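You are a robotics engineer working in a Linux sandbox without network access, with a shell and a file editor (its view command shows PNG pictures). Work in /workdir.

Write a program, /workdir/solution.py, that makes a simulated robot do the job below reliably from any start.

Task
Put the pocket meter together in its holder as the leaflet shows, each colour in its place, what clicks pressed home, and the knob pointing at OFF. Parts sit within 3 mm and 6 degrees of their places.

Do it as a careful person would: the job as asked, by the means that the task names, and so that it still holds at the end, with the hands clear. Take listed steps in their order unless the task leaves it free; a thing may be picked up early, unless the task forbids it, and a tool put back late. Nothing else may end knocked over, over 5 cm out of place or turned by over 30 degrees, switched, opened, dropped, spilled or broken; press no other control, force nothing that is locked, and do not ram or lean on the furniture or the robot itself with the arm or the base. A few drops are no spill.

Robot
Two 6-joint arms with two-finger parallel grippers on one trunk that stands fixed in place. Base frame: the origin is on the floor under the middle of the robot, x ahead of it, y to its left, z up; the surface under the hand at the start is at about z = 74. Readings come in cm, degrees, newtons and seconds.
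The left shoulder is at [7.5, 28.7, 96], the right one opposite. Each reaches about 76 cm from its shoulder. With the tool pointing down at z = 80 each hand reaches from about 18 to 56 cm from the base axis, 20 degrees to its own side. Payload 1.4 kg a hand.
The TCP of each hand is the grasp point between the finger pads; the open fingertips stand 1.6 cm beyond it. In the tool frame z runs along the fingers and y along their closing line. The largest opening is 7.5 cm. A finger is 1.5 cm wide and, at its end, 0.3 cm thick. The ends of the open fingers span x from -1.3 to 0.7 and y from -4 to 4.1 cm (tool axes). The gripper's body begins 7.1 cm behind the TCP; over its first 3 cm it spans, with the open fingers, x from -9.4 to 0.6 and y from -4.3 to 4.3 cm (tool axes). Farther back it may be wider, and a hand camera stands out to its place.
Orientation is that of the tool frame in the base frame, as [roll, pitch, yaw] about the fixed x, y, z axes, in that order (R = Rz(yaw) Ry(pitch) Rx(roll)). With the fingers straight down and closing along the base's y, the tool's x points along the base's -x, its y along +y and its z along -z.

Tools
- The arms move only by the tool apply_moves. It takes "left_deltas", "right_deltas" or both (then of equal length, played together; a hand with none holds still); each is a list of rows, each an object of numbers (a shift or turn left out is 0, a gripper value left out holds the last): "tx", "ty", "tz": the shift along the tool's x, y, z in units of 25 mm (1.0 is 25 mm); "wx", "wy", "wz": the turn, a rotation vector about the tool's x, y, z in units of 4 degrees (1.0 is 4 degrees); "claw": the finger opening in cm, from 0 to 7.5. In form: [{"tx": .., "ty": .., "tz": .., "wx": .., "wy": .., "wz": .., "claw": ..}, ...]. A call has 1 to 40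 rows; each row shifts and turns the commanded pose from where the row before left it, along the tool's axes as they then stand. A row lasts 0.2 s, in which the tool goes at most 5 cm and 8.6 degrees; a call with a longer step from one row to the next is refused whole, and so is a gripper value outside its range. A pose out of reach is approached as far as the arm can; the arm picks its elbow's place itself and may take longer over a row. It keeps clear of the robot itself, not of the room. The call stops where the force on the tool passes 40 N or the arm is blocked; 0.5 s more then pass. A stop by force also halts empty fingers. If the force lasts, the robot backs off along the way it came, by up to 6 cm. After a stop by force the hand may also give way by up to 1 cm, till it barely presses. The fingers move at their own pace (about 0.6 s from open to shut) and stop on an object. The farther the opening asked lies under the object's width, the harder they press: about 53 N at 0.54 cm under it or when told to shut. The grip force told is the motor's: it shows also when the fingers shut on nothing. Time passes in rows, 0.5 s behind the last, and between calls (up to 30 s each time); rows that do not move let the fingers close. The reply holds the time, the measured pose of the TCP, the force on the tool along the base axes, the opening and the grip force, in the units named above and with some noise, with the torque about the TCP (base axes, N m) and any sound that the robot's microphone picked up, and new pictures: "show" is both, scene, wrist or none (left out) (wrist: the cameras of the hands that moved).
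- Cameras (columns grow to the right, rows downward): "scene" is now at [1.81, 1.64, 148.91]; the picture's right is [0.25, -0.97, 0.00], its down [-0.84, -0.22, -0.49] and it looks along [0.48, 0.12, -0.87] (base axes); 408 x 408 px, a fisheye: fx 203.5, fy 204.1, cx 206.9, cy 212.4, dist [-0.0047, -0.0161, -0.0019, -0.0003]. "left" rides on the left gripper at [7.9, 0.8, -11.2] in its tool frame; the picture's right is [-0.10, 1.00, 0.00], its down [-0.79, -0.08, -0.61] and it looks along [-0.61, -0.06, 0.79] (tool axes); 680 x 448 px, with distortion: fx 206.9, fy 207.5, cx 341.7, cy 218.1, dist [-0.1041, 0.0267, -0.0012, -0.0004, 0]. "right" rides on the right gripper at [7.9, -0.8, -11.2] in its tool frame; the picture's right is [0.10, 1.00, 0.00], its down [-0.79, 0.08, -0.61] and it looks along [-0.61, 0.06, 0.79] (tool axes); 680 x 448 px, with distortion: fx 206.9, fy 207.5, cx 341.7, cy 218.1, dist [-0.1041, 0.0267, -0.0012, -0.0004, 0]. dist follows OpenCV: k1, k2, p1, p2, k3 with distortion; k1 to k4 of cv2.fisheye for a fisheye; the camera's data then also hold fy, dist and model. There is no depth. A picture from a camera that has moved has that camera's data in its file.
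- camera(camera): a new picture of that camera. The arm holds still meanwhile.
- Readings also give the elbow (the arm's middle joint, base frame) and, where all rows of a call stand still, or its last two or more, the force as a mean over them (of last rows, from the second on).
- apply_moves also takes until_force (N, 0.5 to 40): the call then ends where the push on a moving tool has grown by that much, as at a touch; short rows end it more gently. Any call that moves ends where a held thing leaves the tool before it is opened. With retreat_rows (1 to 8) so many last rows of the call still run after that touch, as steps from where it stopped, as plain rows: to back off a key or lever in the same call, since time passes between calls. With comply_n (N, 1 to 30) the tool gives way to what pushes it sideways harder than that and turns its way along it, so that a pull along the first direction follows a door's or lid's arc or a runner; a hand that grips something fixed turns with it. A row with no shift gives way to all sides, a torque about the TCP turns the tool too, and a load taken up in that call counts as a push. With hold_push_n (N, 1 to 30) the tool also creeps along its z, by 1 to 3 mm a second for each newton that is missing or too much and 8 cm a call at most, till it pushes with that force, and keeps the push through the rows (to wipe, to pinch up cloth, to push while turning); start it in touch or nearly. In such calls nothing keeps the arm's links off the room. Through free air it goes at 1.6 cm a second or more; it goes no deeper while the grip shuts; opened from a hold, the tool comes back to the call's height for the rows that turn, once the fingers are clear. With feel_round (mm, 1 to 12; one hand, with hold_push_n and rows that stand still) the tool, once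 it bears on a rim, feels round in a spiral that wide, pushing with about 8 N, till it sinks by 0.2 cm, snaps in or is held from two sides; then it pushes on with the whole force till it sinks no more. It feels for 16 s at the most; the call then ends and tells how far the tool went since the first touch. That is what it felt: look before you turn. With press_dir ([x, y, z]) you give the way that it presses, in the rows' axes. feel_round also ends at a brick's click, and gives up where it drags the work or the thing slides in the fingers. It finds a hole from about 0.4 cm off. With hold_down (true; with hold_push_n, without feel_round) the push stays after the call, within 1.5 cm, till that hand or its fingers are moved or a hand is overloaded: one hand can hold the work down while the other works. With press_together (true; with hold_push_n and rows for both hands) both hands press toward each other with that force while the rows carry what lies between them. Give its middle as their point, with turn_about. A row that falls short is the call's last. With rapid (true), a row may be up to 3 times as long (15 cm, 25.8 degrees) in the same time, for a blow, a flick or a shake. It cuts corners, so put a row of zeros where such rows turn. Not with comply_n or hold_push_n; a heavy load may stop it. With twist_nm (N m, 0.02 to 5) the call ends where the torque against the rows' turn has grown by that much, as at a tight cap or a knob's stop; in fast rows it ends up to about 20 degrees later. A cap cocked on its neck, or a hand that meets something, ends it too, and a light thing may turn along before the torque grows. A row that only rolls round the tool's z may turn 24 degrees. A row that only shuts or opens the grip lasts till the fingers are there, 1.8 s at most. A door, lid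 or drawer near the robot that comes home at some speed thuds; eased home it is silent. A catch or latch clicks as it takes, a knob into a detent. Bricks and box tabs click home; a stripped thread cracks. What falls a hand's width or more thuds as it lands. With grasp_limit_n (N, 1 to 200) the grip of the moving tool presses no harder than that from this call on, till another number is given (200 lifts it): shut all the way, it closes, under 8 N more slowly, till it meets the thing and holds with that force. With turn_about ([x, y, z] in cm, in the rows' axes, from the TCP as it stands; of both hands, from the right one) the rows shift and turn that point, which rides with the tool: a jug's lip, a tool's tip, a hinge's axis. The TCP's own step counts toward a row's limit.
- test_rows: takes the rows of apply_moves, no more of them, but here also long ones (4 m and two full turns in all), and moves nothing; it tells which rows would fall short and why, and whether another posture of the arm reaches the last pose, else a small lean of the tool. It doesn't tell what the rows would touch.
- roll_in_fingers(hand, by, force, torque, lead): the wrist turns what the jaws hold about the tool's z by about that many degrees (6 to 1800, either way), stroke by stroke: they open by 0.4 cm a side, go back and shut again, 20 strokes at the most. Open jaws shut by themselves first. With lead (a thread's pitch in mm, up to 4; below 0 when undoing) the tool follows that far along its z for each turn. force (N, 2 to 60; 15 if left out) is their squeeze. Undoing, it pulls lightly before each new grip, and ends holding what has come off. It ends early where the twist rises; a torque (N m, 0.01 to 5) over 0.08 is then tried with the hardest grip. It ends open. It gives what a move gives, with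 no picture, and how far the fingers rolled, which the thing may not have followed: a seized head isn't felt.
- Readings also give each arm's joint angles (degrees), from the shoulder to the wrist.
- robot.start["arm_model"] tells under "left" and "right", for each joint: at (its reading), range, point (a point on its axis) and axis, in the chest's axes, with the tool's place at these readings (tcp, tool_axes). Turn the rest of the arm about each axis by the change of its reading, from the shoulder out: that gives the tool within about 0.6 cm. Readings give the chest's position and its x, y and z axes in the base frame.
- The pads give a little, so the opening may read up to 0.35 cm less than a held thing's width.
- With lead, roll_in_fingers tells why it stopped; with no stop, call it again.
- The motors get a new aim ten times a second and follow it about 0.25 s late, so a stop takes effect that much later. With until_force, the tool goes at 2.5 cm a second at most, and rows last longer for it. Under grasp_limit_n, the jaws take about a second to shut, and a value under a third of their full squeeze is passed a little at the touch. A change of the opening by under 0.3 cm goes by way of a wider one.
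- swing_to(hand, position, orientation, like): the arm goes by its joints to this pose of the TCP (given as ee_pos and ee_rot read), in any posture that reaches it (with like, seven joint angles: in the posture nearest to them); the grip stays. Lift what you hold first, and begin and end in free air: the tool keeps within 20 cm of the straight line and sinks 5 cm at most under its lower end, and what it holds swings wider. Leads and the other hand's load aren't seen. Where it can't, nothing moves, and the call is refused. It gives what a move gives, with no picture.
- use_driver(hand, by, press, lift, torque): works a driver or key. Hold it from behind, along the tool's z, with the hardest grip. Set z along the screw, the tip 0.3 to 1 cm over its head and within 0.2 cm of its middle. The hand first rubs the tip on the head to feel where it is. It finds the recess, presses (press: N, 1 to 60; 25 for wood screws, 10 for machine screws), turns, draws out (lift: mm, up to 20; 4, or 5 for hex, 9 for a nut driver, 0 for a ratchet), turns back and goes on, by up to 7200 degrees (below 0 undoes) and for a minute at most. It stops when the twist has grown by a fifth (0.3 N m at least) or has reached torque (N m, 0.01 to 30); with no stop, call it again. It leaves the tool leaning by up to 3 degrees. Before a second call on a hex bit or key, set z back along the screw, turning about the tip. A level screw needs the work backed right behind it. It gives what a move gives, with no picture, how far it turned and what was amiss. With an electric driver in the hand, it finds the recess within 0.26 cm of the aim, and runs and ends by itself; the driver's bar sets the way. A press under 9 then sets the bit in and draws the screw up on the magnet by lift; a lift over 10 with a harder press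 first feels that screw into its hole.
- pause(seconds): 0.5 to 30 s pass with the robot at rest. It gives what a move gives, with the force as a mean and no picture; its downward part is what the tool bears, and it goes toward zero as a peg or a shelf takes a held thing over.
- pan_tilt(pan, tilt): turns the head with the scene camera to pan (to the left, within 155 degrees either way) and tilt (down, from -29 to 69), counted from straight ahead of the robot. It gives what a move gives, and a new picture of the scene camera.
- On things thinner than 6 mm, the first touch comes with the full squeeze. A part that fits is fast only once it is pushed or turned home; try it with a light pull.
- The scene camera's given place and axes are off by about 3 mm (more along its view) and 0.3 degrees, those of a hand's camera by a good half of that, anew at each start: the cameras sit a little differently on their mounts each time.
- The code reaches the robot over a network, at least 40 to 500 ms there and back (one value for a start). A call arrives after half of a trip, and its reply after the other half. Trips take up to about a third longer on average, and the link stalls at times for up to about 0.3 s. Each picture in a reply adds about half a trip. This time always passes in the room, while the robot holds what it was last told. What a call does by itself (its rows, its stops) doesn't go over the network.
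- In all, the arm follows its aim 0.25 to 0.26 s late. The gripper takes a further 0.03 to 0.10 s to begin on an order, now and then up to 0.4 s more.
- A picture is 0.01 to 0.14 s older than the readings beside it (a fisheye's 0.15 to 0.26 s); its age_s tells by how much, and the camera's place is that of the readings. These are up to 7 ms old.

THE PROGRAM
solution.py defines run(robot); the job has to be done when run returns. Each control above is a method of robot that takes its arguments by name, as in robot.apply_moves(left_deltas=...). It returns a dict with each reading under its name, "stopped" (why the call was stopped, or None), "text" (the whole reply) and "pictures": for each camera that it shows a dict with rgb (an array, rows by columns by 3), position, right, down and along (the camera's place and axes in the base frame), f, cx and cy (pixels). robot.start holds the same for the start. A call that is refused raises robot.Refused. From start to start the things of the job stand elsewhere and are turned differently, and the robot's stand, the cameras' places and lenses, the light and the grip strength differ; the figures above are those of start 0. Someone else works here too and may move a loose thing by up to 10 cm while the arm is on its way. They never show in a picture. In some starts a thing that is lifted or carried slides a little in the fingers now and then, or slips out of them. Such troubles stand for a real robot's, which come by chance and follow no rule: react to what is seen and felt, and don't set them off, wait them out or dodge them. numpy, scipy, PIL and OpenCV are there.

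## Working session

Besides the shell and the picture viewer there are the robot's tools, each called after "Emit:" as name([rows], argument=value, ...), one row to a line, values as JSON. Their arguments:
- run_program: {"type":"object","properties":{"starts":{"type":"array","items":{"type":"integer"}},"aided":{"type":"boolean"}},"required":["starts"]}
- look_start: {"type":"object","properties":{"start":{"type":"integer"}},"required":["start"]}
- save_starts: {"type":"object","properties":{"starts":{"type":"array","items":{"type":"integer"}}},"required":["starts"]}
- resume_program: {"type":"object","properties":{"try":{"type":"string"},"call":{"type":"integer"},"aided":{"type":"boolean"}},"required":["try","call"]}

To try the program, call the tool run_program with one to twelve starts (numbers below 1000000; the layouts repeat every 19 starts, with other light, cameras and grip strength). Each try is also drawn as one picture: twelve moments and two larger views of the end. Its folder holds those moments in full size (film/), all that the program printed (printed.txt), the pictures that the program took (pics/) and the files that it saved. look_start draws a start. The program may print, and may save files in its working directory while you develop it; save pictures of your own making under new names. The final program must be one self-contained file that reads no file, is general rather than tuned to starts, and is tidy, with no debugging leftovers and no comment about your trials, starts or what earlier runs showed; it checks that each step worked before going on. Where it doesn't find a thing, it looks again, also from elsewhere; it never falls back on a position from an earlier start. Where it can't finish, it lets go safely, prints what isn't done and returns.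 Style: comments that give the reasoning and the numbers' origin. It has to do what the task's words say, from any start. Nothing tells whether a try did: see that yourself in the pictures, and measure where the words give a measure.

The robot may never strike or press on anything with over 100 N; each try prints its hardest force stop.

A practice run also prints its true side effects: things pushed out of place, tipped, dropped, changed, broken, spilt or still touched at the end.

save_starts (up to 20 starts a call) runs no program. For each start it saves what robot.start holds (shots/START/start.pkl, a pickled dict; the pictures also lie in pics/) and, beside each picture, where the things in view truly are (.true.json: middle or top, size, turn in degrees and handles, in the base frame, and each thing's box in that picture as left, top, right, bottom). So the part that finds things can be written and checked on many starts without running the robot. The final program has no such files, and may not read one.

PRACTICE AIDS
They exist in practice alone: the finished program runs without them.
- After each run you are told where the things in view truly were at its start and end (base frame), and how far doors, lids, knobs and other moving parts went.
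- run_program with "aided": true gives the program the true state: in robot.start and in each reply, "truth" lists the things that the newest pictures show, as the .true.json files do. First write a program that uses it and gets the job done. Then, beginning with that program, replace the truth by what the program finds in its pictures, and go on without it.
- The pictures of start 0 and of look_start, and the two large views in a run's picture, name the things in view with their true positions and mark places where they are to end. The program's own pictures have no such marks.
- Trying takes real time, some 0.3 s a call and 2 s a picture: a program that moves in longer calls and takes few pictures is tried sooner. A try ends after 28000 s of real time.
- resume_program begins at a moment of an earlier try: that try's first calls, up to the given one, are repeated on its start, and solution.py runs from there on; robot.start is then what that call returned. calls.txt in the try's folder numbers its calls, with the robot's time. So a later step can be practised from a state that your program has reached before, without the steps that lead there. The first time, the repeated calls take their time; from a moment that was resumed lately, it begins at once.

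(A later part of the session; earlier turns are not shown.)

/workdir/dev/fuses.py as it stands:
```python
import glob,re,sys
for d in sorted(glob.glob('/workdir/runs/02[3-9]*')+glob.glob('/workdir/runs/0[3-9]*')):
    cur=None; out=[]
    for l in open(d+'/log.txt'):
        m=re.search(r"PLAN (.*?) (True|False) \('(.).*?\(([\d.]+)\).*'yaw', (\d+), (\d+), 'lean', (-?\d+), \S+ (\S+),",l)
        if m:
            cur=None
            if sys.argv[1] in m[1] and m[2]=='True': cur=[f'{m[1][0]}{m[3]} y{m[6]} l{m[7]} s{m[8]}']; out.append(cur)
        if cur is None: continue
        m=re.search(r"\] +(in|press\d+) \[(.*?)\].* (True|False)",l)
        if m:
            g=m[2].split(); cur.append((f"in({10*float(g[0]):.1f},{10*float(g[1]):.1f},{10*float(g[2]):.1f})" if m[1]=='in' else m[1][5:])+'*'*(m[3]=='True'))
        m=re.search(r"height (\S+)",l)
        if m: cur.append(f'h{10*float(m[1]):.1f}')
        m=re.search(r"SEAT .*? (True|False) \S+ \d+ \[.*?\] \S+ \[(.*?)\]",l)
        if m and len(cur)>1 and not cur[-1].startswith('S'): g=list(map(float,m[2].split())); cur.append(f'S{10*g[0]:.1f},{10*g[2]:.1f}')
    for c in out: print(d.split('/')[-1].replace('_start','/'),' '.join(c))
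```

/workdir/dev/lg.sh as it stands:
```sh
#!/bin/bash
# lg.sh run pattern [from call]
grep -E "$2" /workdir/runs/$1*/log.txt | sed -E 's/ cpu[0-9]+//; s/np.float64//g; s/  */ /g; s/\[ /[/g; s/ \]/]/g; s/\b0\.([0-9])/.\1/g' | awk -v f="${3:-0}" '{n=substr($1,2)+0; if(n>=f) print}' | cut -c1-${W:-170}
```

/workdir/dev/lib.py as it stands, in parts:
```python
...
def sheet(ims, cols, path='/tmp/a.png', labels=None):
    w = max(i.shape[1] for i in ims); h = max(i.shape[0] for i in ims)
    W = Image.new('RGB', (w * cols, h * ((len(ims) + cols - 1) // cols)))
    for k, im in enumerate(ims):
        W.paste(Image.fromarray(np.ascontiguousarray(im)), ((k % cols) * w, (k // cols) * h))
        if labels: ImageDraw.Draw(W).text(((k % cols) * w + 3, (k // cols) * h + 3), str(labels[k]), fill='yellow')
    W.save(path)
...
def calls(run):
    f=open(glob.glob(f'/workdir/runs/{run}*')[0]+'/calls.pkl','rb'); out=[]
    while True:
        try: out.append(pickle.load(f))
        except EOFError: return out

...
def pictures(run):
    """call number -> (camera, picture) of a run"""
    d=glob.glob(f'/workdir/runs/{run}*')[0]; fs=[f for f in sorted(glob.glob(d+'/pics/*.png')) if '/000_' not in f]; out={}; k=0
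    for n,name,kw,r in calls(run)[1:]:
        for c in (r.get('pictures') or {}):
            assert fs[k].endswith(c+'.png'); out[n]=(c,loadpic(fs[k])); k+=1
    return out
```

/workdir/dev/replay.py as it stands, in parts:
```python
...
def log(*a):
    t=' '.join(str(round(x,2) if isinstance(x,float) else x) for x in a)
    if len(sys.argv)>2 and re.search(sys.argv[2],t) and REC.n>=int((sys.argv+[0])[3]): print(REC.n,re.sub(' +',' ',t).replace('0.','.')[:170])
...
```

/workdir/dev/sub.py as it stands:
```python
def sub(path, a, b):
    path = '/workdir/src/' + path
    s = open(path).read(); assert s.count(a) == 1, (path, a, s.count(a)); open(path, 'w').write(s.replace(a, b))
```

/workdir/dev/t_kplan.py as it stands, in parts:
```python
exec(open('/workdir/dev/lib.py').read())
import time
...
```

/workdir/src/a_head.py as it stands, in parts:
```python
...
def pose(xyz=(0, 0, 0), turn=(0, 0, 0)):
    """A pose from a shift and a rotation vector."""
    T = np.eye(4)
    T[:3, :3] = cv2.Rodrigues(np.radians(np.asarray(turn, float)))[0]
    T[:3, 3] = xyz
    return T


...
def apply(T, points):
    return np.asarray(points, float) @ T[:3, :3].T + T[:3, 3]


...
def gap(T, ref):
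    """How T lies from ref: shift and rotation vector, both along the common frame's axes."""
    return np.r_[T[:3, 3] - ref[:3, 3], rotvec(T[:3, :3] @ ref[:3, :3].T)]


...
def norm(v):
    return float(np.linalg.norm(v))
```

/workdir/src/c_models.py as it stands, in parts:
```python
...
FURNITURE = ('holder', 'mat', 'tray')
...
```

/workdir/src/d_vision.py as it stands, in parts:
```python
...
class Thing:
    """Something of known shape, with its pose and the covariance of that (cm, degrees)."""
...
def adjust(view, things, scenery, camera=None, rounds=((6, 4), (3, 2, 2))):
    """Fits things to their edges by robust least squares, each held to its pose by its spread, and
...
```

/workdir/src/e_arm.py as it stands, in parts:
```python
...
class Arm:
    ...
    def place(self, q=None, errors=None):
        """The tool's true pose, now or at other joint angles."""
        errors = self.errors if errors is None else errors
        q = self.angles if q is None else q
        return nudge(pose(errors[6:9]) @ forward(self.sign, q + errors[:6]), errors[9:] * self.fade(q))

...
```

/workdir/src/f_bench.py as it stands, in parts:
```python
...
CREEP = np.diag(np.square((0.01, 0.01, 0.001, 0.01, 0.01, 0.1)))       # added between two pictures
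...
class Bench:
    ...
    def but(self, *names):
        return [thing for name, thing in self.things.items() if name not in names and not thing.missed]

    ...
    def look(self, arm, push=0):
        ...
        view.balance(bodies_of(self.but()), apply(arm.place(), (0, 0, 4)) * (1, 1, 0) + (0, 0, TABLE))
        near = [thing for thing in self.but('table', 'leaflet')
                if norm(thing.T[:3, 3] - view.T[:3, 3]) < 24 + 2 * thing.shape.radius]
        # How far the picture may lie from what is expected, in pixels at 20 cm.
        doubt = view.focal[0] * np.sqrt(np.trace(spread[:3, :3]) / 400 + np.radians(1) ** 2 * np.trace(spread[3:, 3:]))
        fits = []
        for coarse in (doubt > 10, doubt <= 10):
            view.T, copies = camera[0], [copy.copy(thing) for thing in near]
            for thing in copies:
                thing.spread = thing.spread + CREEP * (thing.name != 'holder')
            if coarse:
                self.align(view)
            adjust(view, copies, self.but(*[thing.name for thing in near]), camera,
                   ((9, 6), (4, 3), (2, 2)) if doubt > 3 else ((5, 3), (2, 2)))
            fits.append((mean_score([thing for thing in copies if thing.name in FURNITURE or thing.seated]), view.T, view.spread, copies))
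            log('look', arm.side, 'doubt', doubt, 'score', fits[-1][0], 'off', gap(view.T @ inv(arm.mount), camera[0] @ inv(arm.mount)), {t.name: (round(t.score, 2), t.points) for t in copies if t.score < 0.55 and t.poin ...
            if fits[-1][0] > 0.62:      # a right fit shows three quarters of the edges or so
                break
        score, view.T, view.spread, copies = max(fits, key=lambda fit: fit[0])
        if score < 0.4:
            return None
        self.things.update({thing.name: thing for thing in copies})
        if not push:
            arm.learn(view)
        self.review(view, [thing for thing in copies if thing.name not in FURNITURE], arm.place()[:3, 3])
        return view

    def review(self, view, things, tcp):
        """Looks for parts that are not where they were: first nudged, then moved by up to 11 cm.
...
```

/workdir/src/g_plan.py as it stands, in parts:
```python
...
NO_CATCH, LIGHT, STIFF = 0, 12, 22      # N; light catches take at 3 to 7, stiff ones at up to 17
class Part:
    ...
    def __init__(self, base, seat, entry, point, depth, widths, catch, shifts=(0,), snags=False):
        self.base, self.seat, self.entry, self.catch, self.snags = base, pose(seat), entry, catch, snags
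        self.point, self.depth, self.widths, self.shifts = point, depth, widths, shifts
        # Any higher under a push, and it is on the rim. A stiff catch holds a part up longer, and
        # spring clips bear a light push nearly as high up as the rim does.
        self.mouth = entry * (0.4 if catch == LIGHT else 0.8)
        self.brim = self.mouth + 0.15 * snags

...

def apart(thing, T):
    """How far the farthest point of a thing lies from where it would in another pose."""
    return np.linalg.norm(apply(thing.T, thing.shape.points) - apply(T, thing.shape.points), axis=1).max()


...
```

```bash
cd /workdir && python dev/fuses.py front | cut -c1-110 | grep -v '033/232' | tail -42 | awk '{printf "%s | ", $0; if (NR%2==0) print ""}'
```

```text
024/137 fl y0 l8 s0 in(-1.2,0.5,0.5)* S-0.7,0.8 | 024/138 fl y0 l16 s0 in(-0.9,0.4,0.1) 7* S-0.5,0.7 | 
025/152 fl y0 l8 s0 in(-1.0,0.5,-0.3) 7* S-0.5,0.8 | 025/165 fl y0 l16 s0 in(0.1,0.6,0.5) 7* S0.2,0.5 | 
026/154 fl y0 l8 s0 in(-1.1,0.9,0.3) 7* S-0.6,0.8 | 026/172 fl y0 l8 s0 in(-1.1,0.5,-0.8)* S-0.6,0.8 | 
027/159 fl y0 l16 s0 in(-0.1,-0.3,0.8) 7* S0.2,0.6 | 027/161 fl y0 l16 s0 in(-0.6,-0.4,-0.6) 7* S-0.5,0.6 | 
027/174 fl y0 l8 s0 in(-1.0,-0.1,-1.3)* S-0.1,0.5 | 027/177 fl y0 l8 s0 in(-1.0,0.5,0.2) 7* S-0.5,0.7 | 
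028/162 fl y0 l16 s0 in(-0.9,0.6,-0.7)* S-0.3,0.6 | 028/164 fl y0 l8 s0 | 
028/164 fl y0 l8 s0 in(-0.5,1.1,0.7) 7* S-0.4,0.9 | 029/182 fl y0 l24 s0 in(-0.9,0.7,-0.4) 7* S-0.1,0.5 | 
029/183 fl y0 l8 s0 in(-0.4,0.7,-0.2)* S-0.1,0.7 | 029/185 fl y0 l8 s0 in(-0.6,0.3,-0.6)* S-0.1,0.8 | 
030/187 fl y0 l8 s0 in(-0.8,0.5,0.8) 7* S-0.3,0.8 | 030/189 fl y0 l8 s0 in(-1.4,0.0,-0.4)* S-0.6,0.8 | 
030/192 fl y0 l8 s0 in(-0.7,-0.3,-0.3)* S0.0,0.6 | 030/204 fl y0 l8 s0 in(-0.8,0.5,-0.5)* S-0.5,1.0 | 
031/193 fl y0 l8 s0 in(-0.5,-0.2,-0.9)* S-0.0,0.5 | 031/196 fl y0 l8 s0 in(-0.5,-0.2,-0.4)* S-0.0,0.7 | 
031/198 fl y0 l16 s0 in(1.2,-0.6,5.7) 7* S-0.5,0.7 | 031/200 fl y0 l16 s0 in(-0.5,0.9,0.4) 7* S-0.6,0.7 | 
031/201 fl y1 l24 s0 in(-1.2,0.2,-1.1)* S-0.5,0.6 | 031/205 fl y0 l8 s0 in(-0.6,0.4,0.1)* S-0.4,0.9 | 
032/210 fl y0 l8 s0 in(-1.1,0.4,-0.9)* S-0.5,0.6 | 032/213 fl y0 l8 s0 in(-0.5,1.0,1.1) 7* S-0.1,0.9 | 
032/214 fl y0 l16 s0 | 032/214 fl y0 l16 s0 in(-0.8,0.5,-1.1)* S-0.3,0.5 | 
032/218 fl y0 l16 s0 in(-0.2,-0.5,-1.2)* S0.1,0.4 | 032/224 fl y0 l8 s0 | 
032/224 fl y0 l16 s0 in(-0.8,0.3,0.2)* S-0.5,0.6 | 033/228 fl y0 l8 s0 in(-0.2,0.4,-0.8) 7* S0.1,0.6 | 
033/229 fl y0 l8 s0 in(-0.7,0.7,-0.1) 7* S-0.2,0.7 | 033/235 fl y0 l16 s0 in(-0.5,0.2,-0.4)* S-0.5,0.5 | 
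033/241 fl y0 l16 s0 in(-0.9,0.3,-0.1)* S-0.5,0.5 | 033/243 fl y0 l8 s0 in(-1.0,0.3,0.6) 7* S-0.5,0.8 | 
```

```bash
cd /workdir && python - <<'E'
exec(open('dev/sub.py').read())
sub('g_plan.py','''        # Any higher under a push, and it is on the rim. A stiff catch holds a part up longer, and
        # spring clips bear a light push nearly as high up as the rim does.
        self.mouth = entry * (0.4 if catch == LIGHT else 0.8)
''','''        # Any higher under a push, and it is on the rim. Spring clips hold a part up longer than
        # a catch does, and bear a light push nearly as high up as the rim.
        self.mouth = entry * (0.4 if catch and not snags else 0.8)
''')
sub('g_plan.py','''def apart(thing, T):
    """How far the farthest point of a thing lies from where it would in another pose."""
    return np.linalg.norm(apply(thing.T, thing.shape.points) - apply(T, thing.shape.points), axis=1).max()
''','''def apart(thing, seat):
    """How far a thing's farthest point lies beside or above its seat; below it, the fault is the picture's."""
    off = apply(thing.T, thing.shape.points) - apply(seat, thing.shape.points)
    return np.linalg.norm(np.maximum(off, (-np.inf, -np.inf, 0)), axis=1).max()
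''')
sub('f_bench.py','''        self.review(view, [thing for thing in copies if thing.name not in FURNITURE], arm.place()[:3, 3])
        return view
''','''        for thing in copies:
            if thing.name in ('mat', 'tray') and thing.points > 80 and thing.score < 0.55:
                self.review_support(view, thing)
        self.review(view, [thing for thing in copies if thing.name not in FURNITURE], arm.place()[:3, 3])
        return view

    def review_support(self, view, old):
        """A parts board's edge is easily taken for a neighbour's that runs along a centimetre away."""
        fits = [Thing(old.name, old.T @ pose((x, y, 0)), (0.4, 0.4, 1e-3, 1e-3, 1e-3, 2))
                for x, y in ((0, 0), (0.8, 0), (-0.8, 0), (0, 0.8), (0, -0.8))]
        for thing in fits:
            adjust(view, [thing], self.but(old.name), rounds=((6, 4), (2, 2)))
        best = max(fits, key=lambda thing: thing.score)
        log('support', old.name, old.score, old.points, best.score, best.points, gap(best.T, old.T)[[0, 1, 5]], 'MOVED' * (best.score > max(0.6, old.score + 0.15)))  #DBG
        if best.score > max(0.6, old.score + 0.15):
            old.T, old.spread = best.T, best.spread + 100 * CREEP
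''')
E
export OMP_NUM_THREADS=1 OPENBLAS_NUM_THREADS=1; nproc; for r in 033_start232 033_start241 033_start228 032_start213; do (UPTO=235 python dev/replay.py $r 'support' 0 > /tmp/rp_$r.txt 2>&1 &) ; done; sleep 150; head -12 /tmp/rp_03*.txt
```

```text
1
==> /tmp/rp_032_start213.txt <==
5 support tray .49 201 .64 197 [-.039 .992 -.049] MOVED
AssertionError((19, 'camera', 'swing_to'))
032_start213 6

==> /tmp/rp_033_start228.txt <==
AssertionError((235, 'camera', 'camera'))
033_start228 75

==> /tmp/rp_033_start232.txt <==

==> /tmp/rp_033_start241.txt <==
```

```bash
cd /workdir && sleep 45; head -12 /tmp/rp_033_start232.txt /tmp/rp_033_start241.txt; pgrep -f replay.py | wc -l
```

```text
==> /tmp/rp_033_start232.txt <==
5 support tray .48 201 .64 201 [-.043 .96 .001] MOVED
AssertionError((220, 'camera', 'apply_moves'))
033_start232 72

==> /tmp/rp_033_start241.txt <==
40 support mat .48 105 .49 105 [-.004 -.006 -.039] 
AssertionError((235, 'apply_moves', 'apply_moves'))
033_start241 75
0
```

```bash
cd /workdir && export OMP_NUM_THREADS=1 OPENBLAS_NUM_THREADS=1; W=170 dev/lg.sh 033_start235 'PLAN (white f|orange)|press|SEAT (white f|orange)|  in |height|review' 69 | head -24; python - <<'E'
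exec(open('/workdir/dev/lib.py').read())
import collections,os
C=collections.Counter()
for d in sorted(glob.glob('/workdir/runs/03[0-3]_*')):
    for n,nm,k,r in calls(os.path.basename(d))[1:]:
        if isinstance(r,dict) and r.get('heard'):
            C[re.sub(r'[\d.]+','#',r['heard'])[:100]]+=1
            if '033_start235' in d and n<150: print(n,r['heard'][:100])
for k,v in C.most_common(12): print(v,k)
p=pictures('033_start235'); ns=[n for n in p if 95<n<135]; print(ns)
ims=[]
for n in ns[:6]:
    im=p[n][1]['rgb'][::-1,::-1][262-40:262+80,340-60:340+60]; ims.append(cv2.resize(im,(450,450),interpolation=cv2.INTER_CUBIC))
sheet(ims,3,labels=ns)
E
```

```text
[69 159s] PLAN white fuse True ('right', (5.1), 'yaw', 3, 0, 'lean', 30, 1.0, 0, array([45.6, 4.5, 77.2]))
[75 176s] review seated board .48 .51 [.01 -.02 0. .8 -.21 -.51]
[80 184s] review seated board .47 .52 [.04 -0. .02 .06 -.57 -.28]
[85 195s] review seated board .43 .43 [-.03 .01 .02 .78 -.21 .19]
[91 204s] review seated board .44 .45 [-.03 .01 .02 .46 -.11 .03]
[92 208s] in [-.03 .01 .14 -.08 .6 -.08] [-3.3, -3.5, 4.6] .52 False
[93 210s] press7 [-.18 -.07 .04 -.28 .93 .17] [1.0, .6, 8.7] .52 False
[94 210s] review seated board .42 .43 [-.11 .02 .07 -.29 .12 .18]
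[94 210s] height .24
[95 214s] press12 [-.29 -.19 -.21 -.49 1.15 .19] [1.5, .7, 14.2] .52 False
[96 216s] press17 [-.42 -.31 -.53 -.81 1.48 .19] [-.7, -.4, 18.7] .52 False
[97 218s] press22 [-.62 -.52 -.82 -1.25 1.87 .27] [-.8, -2.2, 24.0] .52 False
[101 223s] SEAT white fuse False .56 80 [-.01 .01 -.02 -0. 0. .26] .6 [-.03 .02 -.15 .14 -.66 1.02]
[101 223s] PLAN white fuse True ('left', (6.2), 'yaw', 1, 1, 'lean', 24, 1.0, -.07, array([45.6, 4.5, 77.2]))
[107 242s] review white fuse .46 .61 [-.16 -.01 0. 0. -.03 -.24]
[113 254s] press7 [-.37 .09 -.16 .38 .5 1.22] [.8, -1.2, 8.9] .55 False
[114 256s] press12 [-.44 .13 -.24 .46 .63 1.21] [-.1, .6, 15.1] .55 False
[115 258s] press17 [-.59 .25 -.35 .76 .98 1.12] [-1.8, 1.4, 20.0] .55 False
[116 260s] press22 [-.85 .42 -.61 1.09 1.45 1.12] [-.3, -.5, 26.2] .55 False
[120 265s] SEAT white fuse False .62 87 [-.02 .01 -.02 -0. .03 .23] .65 [-.05 -.03 -.21 .2 -5.15 2.52]
[120 265s] PLAN orange fuse True ('right', (5.3), 'yaw', 2, 0, 'lean', 30, 1.0, 0, array([45.6, 2. , 77.2]))
[124 279s] review seated board .49 .56 [.02 -.03 0. -.87 -.18 -.34]
[126 283s] review seated board .45 .48 [.02 -.03 .03 .63 -.61 -.54]
[131 291s] review seated board .46 .44 [.02 .01 .01 .24 -.42 -.03]
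41 snap
145 snap
192 snap
2 pop
[101, 105, 107, 112, 120, 124, 126, 131, 134]
```

View /tmp/a.png

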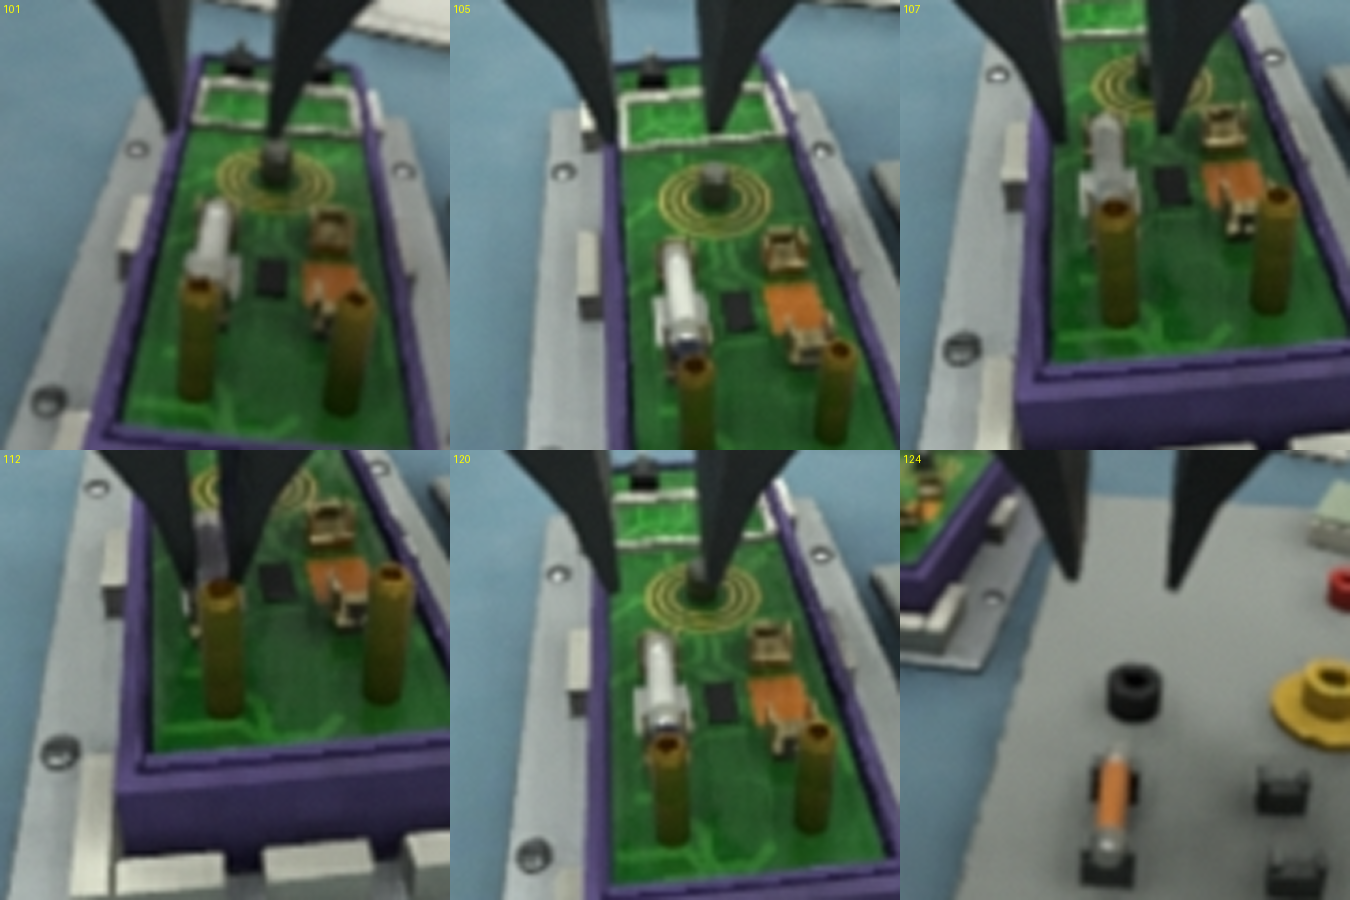

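```bash
cd /workdir && ls && wc -l src/*.py && cat dev/mk.sh && cat dev/main.py && ls tries 2>/dev/null | tail -5
```

```text
__pycache__
dev
old
pics
runs
shots
solution.py
src
start0
    68 src/a_head.py
    83 src/b_solids.py
   167 src/c_models.py
   299 src/d_vision.py
   316 src/e_arm.py
   298 src/f_bench.py
   237 src/g_plan.py
   409 src/h_job.py
  1877 total
#!/bin/bash
# mk.sh extra.py : development build
cd /workdir; cat src/[a-z]_*.py dev/harness.py "$@" > solution.py; python -m py_compile solution.py && wc -l solution.py


def snapshot(job, tag):
    def thing(t): return {k: v for k, v in t.__dict__.items() if k != 'shape'}
    arms = [{k: (thing(v) if k == 'held' and v else v) for k, v in a.__dict__.items() if k not in ('robot', 'reply')} for a in job.arms]
    pickle.dump((REC.n, {k: thing(t) for k, t in job.bench.things.items()}, arms, job.active and job.active.side), open(f'state_{tag}.pkl', 'wb'))
    log('SNAP', tag, 'call', REC.n)
def restore(robot, path):
    n, things, arms, active = pickle.load(open(path, 'rb'))
    def thing(d):
        t = Thing(d['name'], d['T']); t.__dict__.update(d); return t
    job = RealJob.__new__(RealJob); job.robot = robot; robot.n = n; job.bench = Bench(); job.bench.things = {k: thing(d) for k, d in things.items()}
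    job.arms = []; job.plan = None
    for d in arms:
        a = Arm.__new__(Arm); a.__dict__.update(d); a.robot = robot; a.held = a.held and thing(a.held); job.arms.append(a)
    job.left, job.right = job.arms; job.active = active and getattr(job, active); job.survey = lambda: None
    return job
RealJob, real_run, real_fit = Job, run, Job.fit
def dev_fit(job, name):
    if not job.bench.seated(name):
        if list(PARTS).index(name) >= CFG.get('upto', 99): raise Failure('upto')
        snapshot(job, name.replace(' ', '_'))
    real_fit(job, name)
Job.fit = dev_fit
real_insert = Job.insert
def dev_insert(job, name, plan, offset):
    if plan.final and name in CFG.get('bias', {}):
        offset = np.array(CFG['bias'].pop(name)); log('BIAS', name, offset)
    return real_insert(job, name, plan, offset)
Job.insert = dev_insert
def run(robot):
    global REC, CFG, Job
    REC = robot = Rec(robot)
    CFG = json.load(open('/workdir/dev/cfg.json')) if os.path.exists('/workdir/dev/cfg.json') else {}
    if CFG.get('code'): exec(CFG['code'], globals())
    if CFG.get('state'):
        class Job(RealJob):
            def __new__(cls, robot): return restore(robot, CFG['state'])
    try:
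        real_run(robot)
    except Exception:
        log(traceback.format_exc()); print(traceback.format_exc()[-400:])
```

```bash
cd /workdir && cat src/a_head.py src/b_solids.py src/c_models.py
```

```text
import contextlib
import copy
import itertools
import re

import cv2
import numpy as np
from scipy.linalg import block_diag
from scipy.ndimage import gaussian_filter1d
from scipy.spatial import ConvexHull
from scipy.spatial.transform import Rotation


# ---------------------------------------------------------------- poses (4 x 4; cm and degrees)

def pose(xyz=(0, 0, 0), turn=(0, 0, 0)):
    """A pose from a shift and a rotation vector."""
    T = np.eye(4)
    T[:3, :3] = cv2.Rodrigues(np.radians(np.asarray(turn, float)))[0]
    T[:3, 3] = xyz
    return T


def flat(x, y, z, yaw=0.0):
    return pose((x, y, z), (0, 0, yaw))


def inv(T):
    out = np.eye(4)
    out[:3, :3] = T[:3, :3].T
    out[:3, 3] = -T[:3, :3].T @ T[:3, 3]
    return out


def apply(T, points):
    return np.asarray(points, float) @ T[:3, :3].T + T[:3, 3]


def rotvec(R):
    return np.degrees(Rotation.from_matrix(R[:3, :3]).as_rotvec())


def gap(T, ref):
    """How T lies from ref: shift and rotation vector, both along the common frame's axes."""
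    return np.r_[T[:3, 3] - ref[:3, 3], rotvec(T[:3, :3] @ ref[:3, :3].T)]


def nudge(T, step):
    """The inverse of gap: T shifted, and turned about its own origin."""
    out = pose(T[:3, 3] + step[:3], step[3:])
    out[:3, :3] = out[:3, :3] @ T[:3, :3]
    return out


def yaw_of(T):
    return np.degrees(np.arctan2(T[1, 0] - T[0, 1], T[0, 0] + T[1, 1]))


def tilt_of(T):
    return np.degrees(np.arccos(np.clip(T[2, 2], -1, 1)))


def wrap(angle, period=360.0):
    return (angle + period / 2) % period - period / 2


def norm(v):
    return float(np.linalg.norm(v))


# ---------------------------------------------------------------- shapes made of convex solids

class Solid:
    """The convex hull of some points, with a colour. A solid that is not `traced` only hides and
    backs other things; its own edges are not used for measuring."""

    def __init__(self, points, colour, traced=True):
        self.points = np.asarray(points, float)
        self.colour = np.asarray(colour, float)
        hull = ConvexHull(self.points)
        self.planes = hull.equations[np.unique(hull.equations.round(5) + 0.0, axis=0, return_index=True)[1]]
        self.middle = (self.points.min(0) + self.points.max(0)) / 2
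        self.radius = np.linalg.norm(self.points - self.middle, axis=1).max()
        normals = hull.equations[:, :3]
        self.edges = [np.r_[self.points[face[k - 1]], self.points[face[k - 2]], normals[i], normals[j]]
                      for i, face in enumerate(hull.simplices) for k, j in enumerate(hull.neighbors[i])
                      if traced and j > i and normals[i] @ normals[j] < 0.9995]


def box(x0, x1, y0, y1, z0, z1, colour, traced=True):
    return Solid([(x, y, z) for x in (x0, x1) for y in (y0, y1) for z in (z0, z1)], colour, traced)


def slab(x, y, long, wide, z0, z1, colour, traced=True):
    return box(x - long / 2, x + long / 2, y - wide / 2, y + wide / 2, z0, z1, colour, traced)


def round_(x, y, profile, colour, traced=True, frame=np.eye(4)):
    """A solid of revolution about z from (diameter, height) pairs; 24 sides are round to 0.4 %."""
    a = np.radians(np.arange(0, 360, 15))
    rings = [np.c_[x + 0.503 * d * np.cos(a), y + 0.503 * d * np.sin(a), np.full(24, z)] for d, z in profile]
    return Solid(apply(frame, np.vstack(rings)), colour, traced)


def disc(x, y, diameter, z0, z1, colour, traced=True, frame=np.eye(4)):
    return round_(x, y, [(diameter, z0), (diameter, z1)], colour, traced, frame)


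class Shape:
    def __init__(self, solids):
        self.solids = solids
        self.edges = np.array([e for s in solids for e in s.edges]).reshape(-1, 4, 3)
        self.owner = np.array([i for i, s in enumerate(solids) for _ in s.edges], int)  #DBG
        self.points = np.vstack([s.points for s in solids])
        self.size = np.ptp(self.points, axis=0)
        self.middle = self.points.min(0) + self.size / 2
        self.radius = np.linalg.norm(self.points - self.middle, axis=1).max()
        self.middles = np.array([s.middle for s in solids])
        self.radii = np.array([s.radius for s in solids])
        self.hull = Solid(self.points, (0, 0, 0), False).planes


def cast(bodies, eye, rays, shade=None):
    """Follows unit rays from the eye into (shape, pose) bodies: distance, colour and body hit.
    shade tells for points on the first body what share of the light they get at most."""
    depth = np.full(len(rays), np.inf)
    colour = np.full((len(rays), 3), np.nan)
    which = np.full(len(rays), -1)
    for index, (shape, T) in enumerate(bodies):
        origin, local = apply(inv(T), eye), rays @ T[:3, :3]
        towards = shape.middles - origin
        reach = (towards ** 2).sum(1) - shape.radii ** 2
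        near = towards @ local.T > np.where(reach > 0, np.sqrt(np.abs(reach)), -np.inf)[:, None]
        for solid, mask in zip(shape.solids, near):
            ids = np.flatnonzero(mask)
            if not len(ids):
                continue
            slope = solid.planes[:, :3] @ local[ids].T + 1e-12
            t = -(solid.planes[:, :3] @ origin + solid.planes[:, 3])[:, None] / slope
            entries = np.where(slope < 0, t, -np.inf)
            entry = entries.max(0)
            hit = (entry > 0) & (entry < np.where(slope > 0, t, np.inf).min(0)) & (entry < depth[ids])
            ids = ids[hit]
            up = solid.planes[entries[:, hit].argmax(0), :3] @ T[2, :3]
            # The light comes from above: upright faces show at about 0.6 of a level one's value.
            light = 0.6 + 0.4 * np.maximum(up, -0.3)
            if shade and index == 0:
                light = np.minimum(light, shade(eye + rays[ids] * entry[hit, None]))
            colour[ids] = solid.colour * light[:, None]
            depth[ids], which[ids] = entry[hit], index
    return depth, colour, which


# ---------------------------------------------------------------- the things
# Sizes are those of the kit, measured in close pictures. Each thing's frame lies in the middle of
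# its underside, with its axes as in the finished meter: x to the display's end, y to the left.

TABLE = 74.0
BLUE, GREY, SLATE, STEEL = (100, 124, 138), (144, 146, 142), (105, 110, 104), (165, 167, 170)
PURPLE, CREAM, GREEN, PALE_GREEN = (76, 63, 110), (200, 195, 177), (50, 118, 52), (140, 155, 131)
BLACK, WHITE, RED, ORANGE = (48, 49, 49), (222, 220, 216), (175, 50, 44), (213, 138, 58)
YELLOW, GOLD, BRASS, PAPER = (202, 160, 52), (170, 160, 85), (160, 145, 100), (250, 250, 240)
DULL_WHITE = (170, 170, 158)
SIDES = (-1, 1)
RING = (2.0, -5.55)
FILM = 0.004        # the thickness given to print and paint


def ring(x, y, outer, inner, z, colour, ground):
    return [disc(x, y, outer, z, z + FILM, colour), disc(x, y, inner, z, z + 1.5 * FILM, ground)]


def bore(x, y, diameter, z, colour):
    """A hole, as the dark spot that it makes in the face at z."""
    return disc(x, y, diameter, z, z + 2 * FILM, 0.4 * np.array(colour))


def fence(x0, x1, half, thick, z0, z1, colour):
    """Four walls, given by their outer faces."""
    return [box(x0, x1, s * half, s * (half - thick), z0, z1, colour) for s in SIDES] \
        + [box(x, x + s * thick, -half, half, z0, z1, colour) for x, s in ((x0, 1), (x1, -1))]


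def bevelled(x0, x1, y0, y1, z0, z1, bevel, colour):
    corners = [(x, y, z) for x in ((x0, 1), (x1, -1)) for y in ((y0, 1), (y1, -1)) for z in ((z0, 1), (z1, -1))]
    return Solid([[v + s * bevel * (k != free) for k, (v, s) in enumerate(corner)]
                  for corner in corners for free in range(3)], colour)


def holder_shape():
    """The holder with the back shell in it; its frame lies on the table."""
    plate, floor = 0.5, 0.81
    solids = [slab(0, 0, 18.12, 9.92, 0, plate, STEEL), slab(0, 0, 16.3, 5.9, plate, floor, PURPLE)]
    solids += fence(-8.2, 8.2, 3.0, 0.3, plate, 2.8, PURPLE)
    solids += fence(-7.9, 7.9, 2.7, 0.18, floor, 3.05, PURPLE)
    for s in SIDES:
        solids += [box(x0, x1, s * 3.05, s * 3.74, plate, 1.49, CREAM)
                   for x0, x1 in ((-8.95, -6.24), (-1.2, 1.2), (6.24, 8.95))]
        solids += [box(s * 8.25, s * 8.95, y0, y1, plate, 1.49, CREAM)
                   for y0, y1 in ((-3.05, -1.44), (-0.8, 0.8), (1.44, 3.05))]
        solids += [box(x - 0.51, x + 0.51, s * 1.81, s * 2.6, floor, 2.62, PURPLE) for x in (-7.2, 1.4, 7.2)]
        solids += [box(x - 0.1, x + 0.1, s * 1.41, s * 2.6, floor, 1.49, PURPLE) for x in (-4.52, -1.48)]
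        solids += [part for t in SIDES for part in ring(t * 5.24, s * 4.4, 0.77, 0.46, plate, BLACK, STEEL)]
        solids += [slab(-3.0 + s * 0.62, -2.04, 0.55, 0.45, floor, floor + FILM, CREAM)]
    solids += [slab(-3.0, 0.26, 2.32, 4.02, floor, floor + FILM, CREAM),
               slab(-3.0, 0.26, 2.32 - 0.25, 4.02 - 0.25, floor, floor + 2 * FILM, PURPLE)]
    return Shape(solids)


def board_shape():
    top = 0.16
    solids = [slab(0, 0, 15.33, 4.95, 0, top, GREEN),
              slab(-3.4, 0, 1.16, 0.63, top, 0.34, BLACK),
              round_(0.6, 0, [(0.68, top), (0.68, 1.0), (0.56, 1.11)], SLATE)]
    solids += fence(2.76, 5.63, 2.45, 0.17, top, 0.51, WHITE)
    for k, (outer, inner) in enumerate(((3.03, 2.74), (2.4, 2.13), (1.81, 1.48))):
        solids += ring(0.6, 0, outer, inner, top + k * FILM, GOLD, GREEN)
    for s, colour in ((1, WHITE), (-1, ORANGE)):
        solids += [slab(6.6, s * 1.3, 0.94, 0.94, top, 0.91, BLACK),
                   disc(6.6, s * 1.3, 0.37, 0.91, 1.51, SLATE),
                   slab(-3.39, s * 1.3, 1.42, 1.23, top, top + FILM, colour),
                   disc(-6.58, s * 1.31, 0.56, top, 2.6, YELLOW), bore(-6.58, s * 1.31, 0.31, 2.6, BLACK)]
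        for t in SIDES:
            x = -3.39 + t * 1.29
            solids += [slab(x, s * 1.3, 0.6, 0.71, top, 0.56, BRASS),
                       slab(-3.39 + t * 1.74, s * 1.3, 0.1, 0.59, top, 0.98, BRASS)]
            solids += [slab(x, s * 1.3 + u * 0.44, 0.6, 0.12, top, 1.12, BRASS) for u in SIDES]
    return Shape(solids)


def front_shape():
    top = 1.8
    solids = [slab(0, 0, 16.4, 6.0, 0, top, CREAM), bore(0.58, 0, 0.85, top, BLACK),
              box(3.35, 5.0, -1.85, 1.85, top, top + FILM, BLACK, False),
              disc(2.29, 0, 0.3, top, top + FILM, RED)]
    for s, colour in ((1, BLACK), (-1, RED)):
        solids += ring(-6.6, s * 1.3, 2.17, 1.72, top, colour, CREAM)
        solids += [bore(-6.6, s * 1.3, 0.85, top, BLACK), bore(6.58, s * 1.3, 1.19, top, BLACK)]
    return Shape(solids)


def mat_shape():
    """The grey parts board, with the fuses' cradles and the ring that the knob stands in."""
    top = 0.8
    solids = [bevelled(-11.5, 11.5, -9.2, 9.2, -0.2, top, 0.13, GREY)]
    for x, y in itertools.product((-9.4, -7.0), (2.0, 6.0)):
        solids += [slab(x, y, 0.48, 1.16, top, top + 0.76, BLACK)]
        solids += [slab(x, y + s * 0.47, 0.44, 0.22, top, top + 1.17, BLACK, False) for s in SIDES]
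    solids += [Solid([apply(flat(*RING, 0, a + b), (r, 0, z)) for b in (0, 30) for r in (0.52, 1.0) for z in (top, top + 0.76)],
                     BLACK) for a in range(0, 360, 30)]
    return Shape(solids)


def tray_shape():
    """The black parts board; the circuit board lies on two rails."""
    return Shape([bevelled(-10, 10, -7.6, 7.6, -0.2, 0.8, 0.13, BLACK)]
                 + [slab(s * 4.0, -4.5, 0.8, 4.0, 0.8, 1.8, BLACK, False) for s in SIDES])


def fuse_shape(colour):
    lying = pose((0, 0, 0.31), (0, 90, 0))
    return Shape([disc(0, 0, 0.6, -1.0, 1.0, colour, frame=lying)]
                 + [disc(0, 0, 0.6, s * 1.0, s * 1.6, STEEL, frame=lying) for s in SIDES])


def battery_shape():
    """Its terminals point to -y."""
    return Shape([bevelled(-1.31, 1.31, -1.14, 2.45, 0, 1.68, 0.13, RED),
                  bevelled(-1.31, 1.31, -2.03, -1.14, 0, 1.68, 0.13, BLACK)]
                 + [disc(s * 0.6, 0, 0.58, 2.0, 2.45, STEEL, frame=pose((0, 0, 0.85), (90, 0, 0))) for s in SIDES])


def button_shape(colour):
    return Shape([round_(0, 0, [(1.08, 0), (1.08, 1.21), (0.81, 1.38)], colour)])


def collar_shape(colour):
    return Shape([disc(0, 0, 1.56, 0, 0.98, colour), bore(0, 0, 0.97, 0.98, colour)])


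def knob_shape():
    """The arrow points along x."""
    top = 2.18
    return Shape([round_(0, 0, [(0.55, 0), (0.75, 0.12), (0.75, 0.68)], PURPLE), disc(0, 0, 2.88, 0.68, 1.08, PURPLE),
                  bevelled(-1.4, 1.4, -0.45, 0.45, 0.9, top, 0.17, PURPLE),
                  Solid([(x, y, z) for x, y in ((1.31, 0), (0.29, 0.29), (0.29, -0.29)) for z in (top, top + FILM)], WHITE)])


# A shut finger's sections at tip, knee and root, in the tool's frame: z, x from, x to, y from, y to.
FINGER = np.array([(1.5, -0.62, 0.59, 0.0, 0.27), (-1.14, -2.9, 0.57, 0.06, 0.75), (-5.99, -5.49, 0.53, 0.37, 2.81)])


def finger_shape(side):
    return Shape([Solid([(x, side * y, z) for z, x0, x1, y0, y1 in pair for x in (x0, x1) for y in (y0, y1)], BLACK)
                  for pair in (FINGER[:2], FINGER[1:])])


SHAPES = {
    1: finger_shape(1), -1: finger_shape(-1),
    'palm': Shape([box(-9.4, 0.9, -6.5, 6.5, -12.0, -6.0, BLACK, False)]),
    'table': Shape([box(-24, 40, -29.5, 80, -3, 0, BLUE, False)]),
    'leaflet': Shape([Solid([(x, s * 21.2, z) for x, z in ((-8.3, 0), (8.3, 0), (0, 26.6)) for s in SIDES], PAPER)]),
    'holder': holder_shape(), 'mat': mat_shape(), 'tray': tray_shape(),
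    'battery': battery_shape(), 'board': board_shape(), 'front shell': front_shape(), 'knob': knob_shape(),
    'white fuse': fuse_shape(WHITE), 'orange fuse': fuse_shape(ORANGE),
    'white button': button_shape(WHITE), 'black button': button_shape(BLACK),
    'black collar': collar_shape(BLACK), 'red collar': collar_shape(RED),
    'rotor': Shape([disc(0, 0, 3.17, 0, 0.36, YELLOW), disc(0, 0, 1.55, 0.36, 1.32, YELLOW), bore(0, 0, 0.97, 1.32, YELLOW)]),
    'display': Shape([slab(0, 0, 2.4, 4.4, 0, 1.16, DULL_WHITE), slab(0, 0, 2.26, 4.3, 1.16, 1.39, PALE_GREEN)]),
}
FURNITURE = ('holder', 'mat', 'tray')
ON_TRAY = ('board', 'front shell')
# Big things come first, so that a small one is not seen in a piece of a big one of its colour.
ON_MAT = ('battery', 'rotor', 'knob', 'display', 'orange fuse', 'white fuse', 'black collar', 'red collar',
          'black button', 'white button')
ROUND = ('rotor', 'black collar', 'red collar', 'black button', 'white button')
FUSES = ('orange fuse', 'white fuse')
TWO_WAY = ('display',) + FUSES      # the same after half a turn
```

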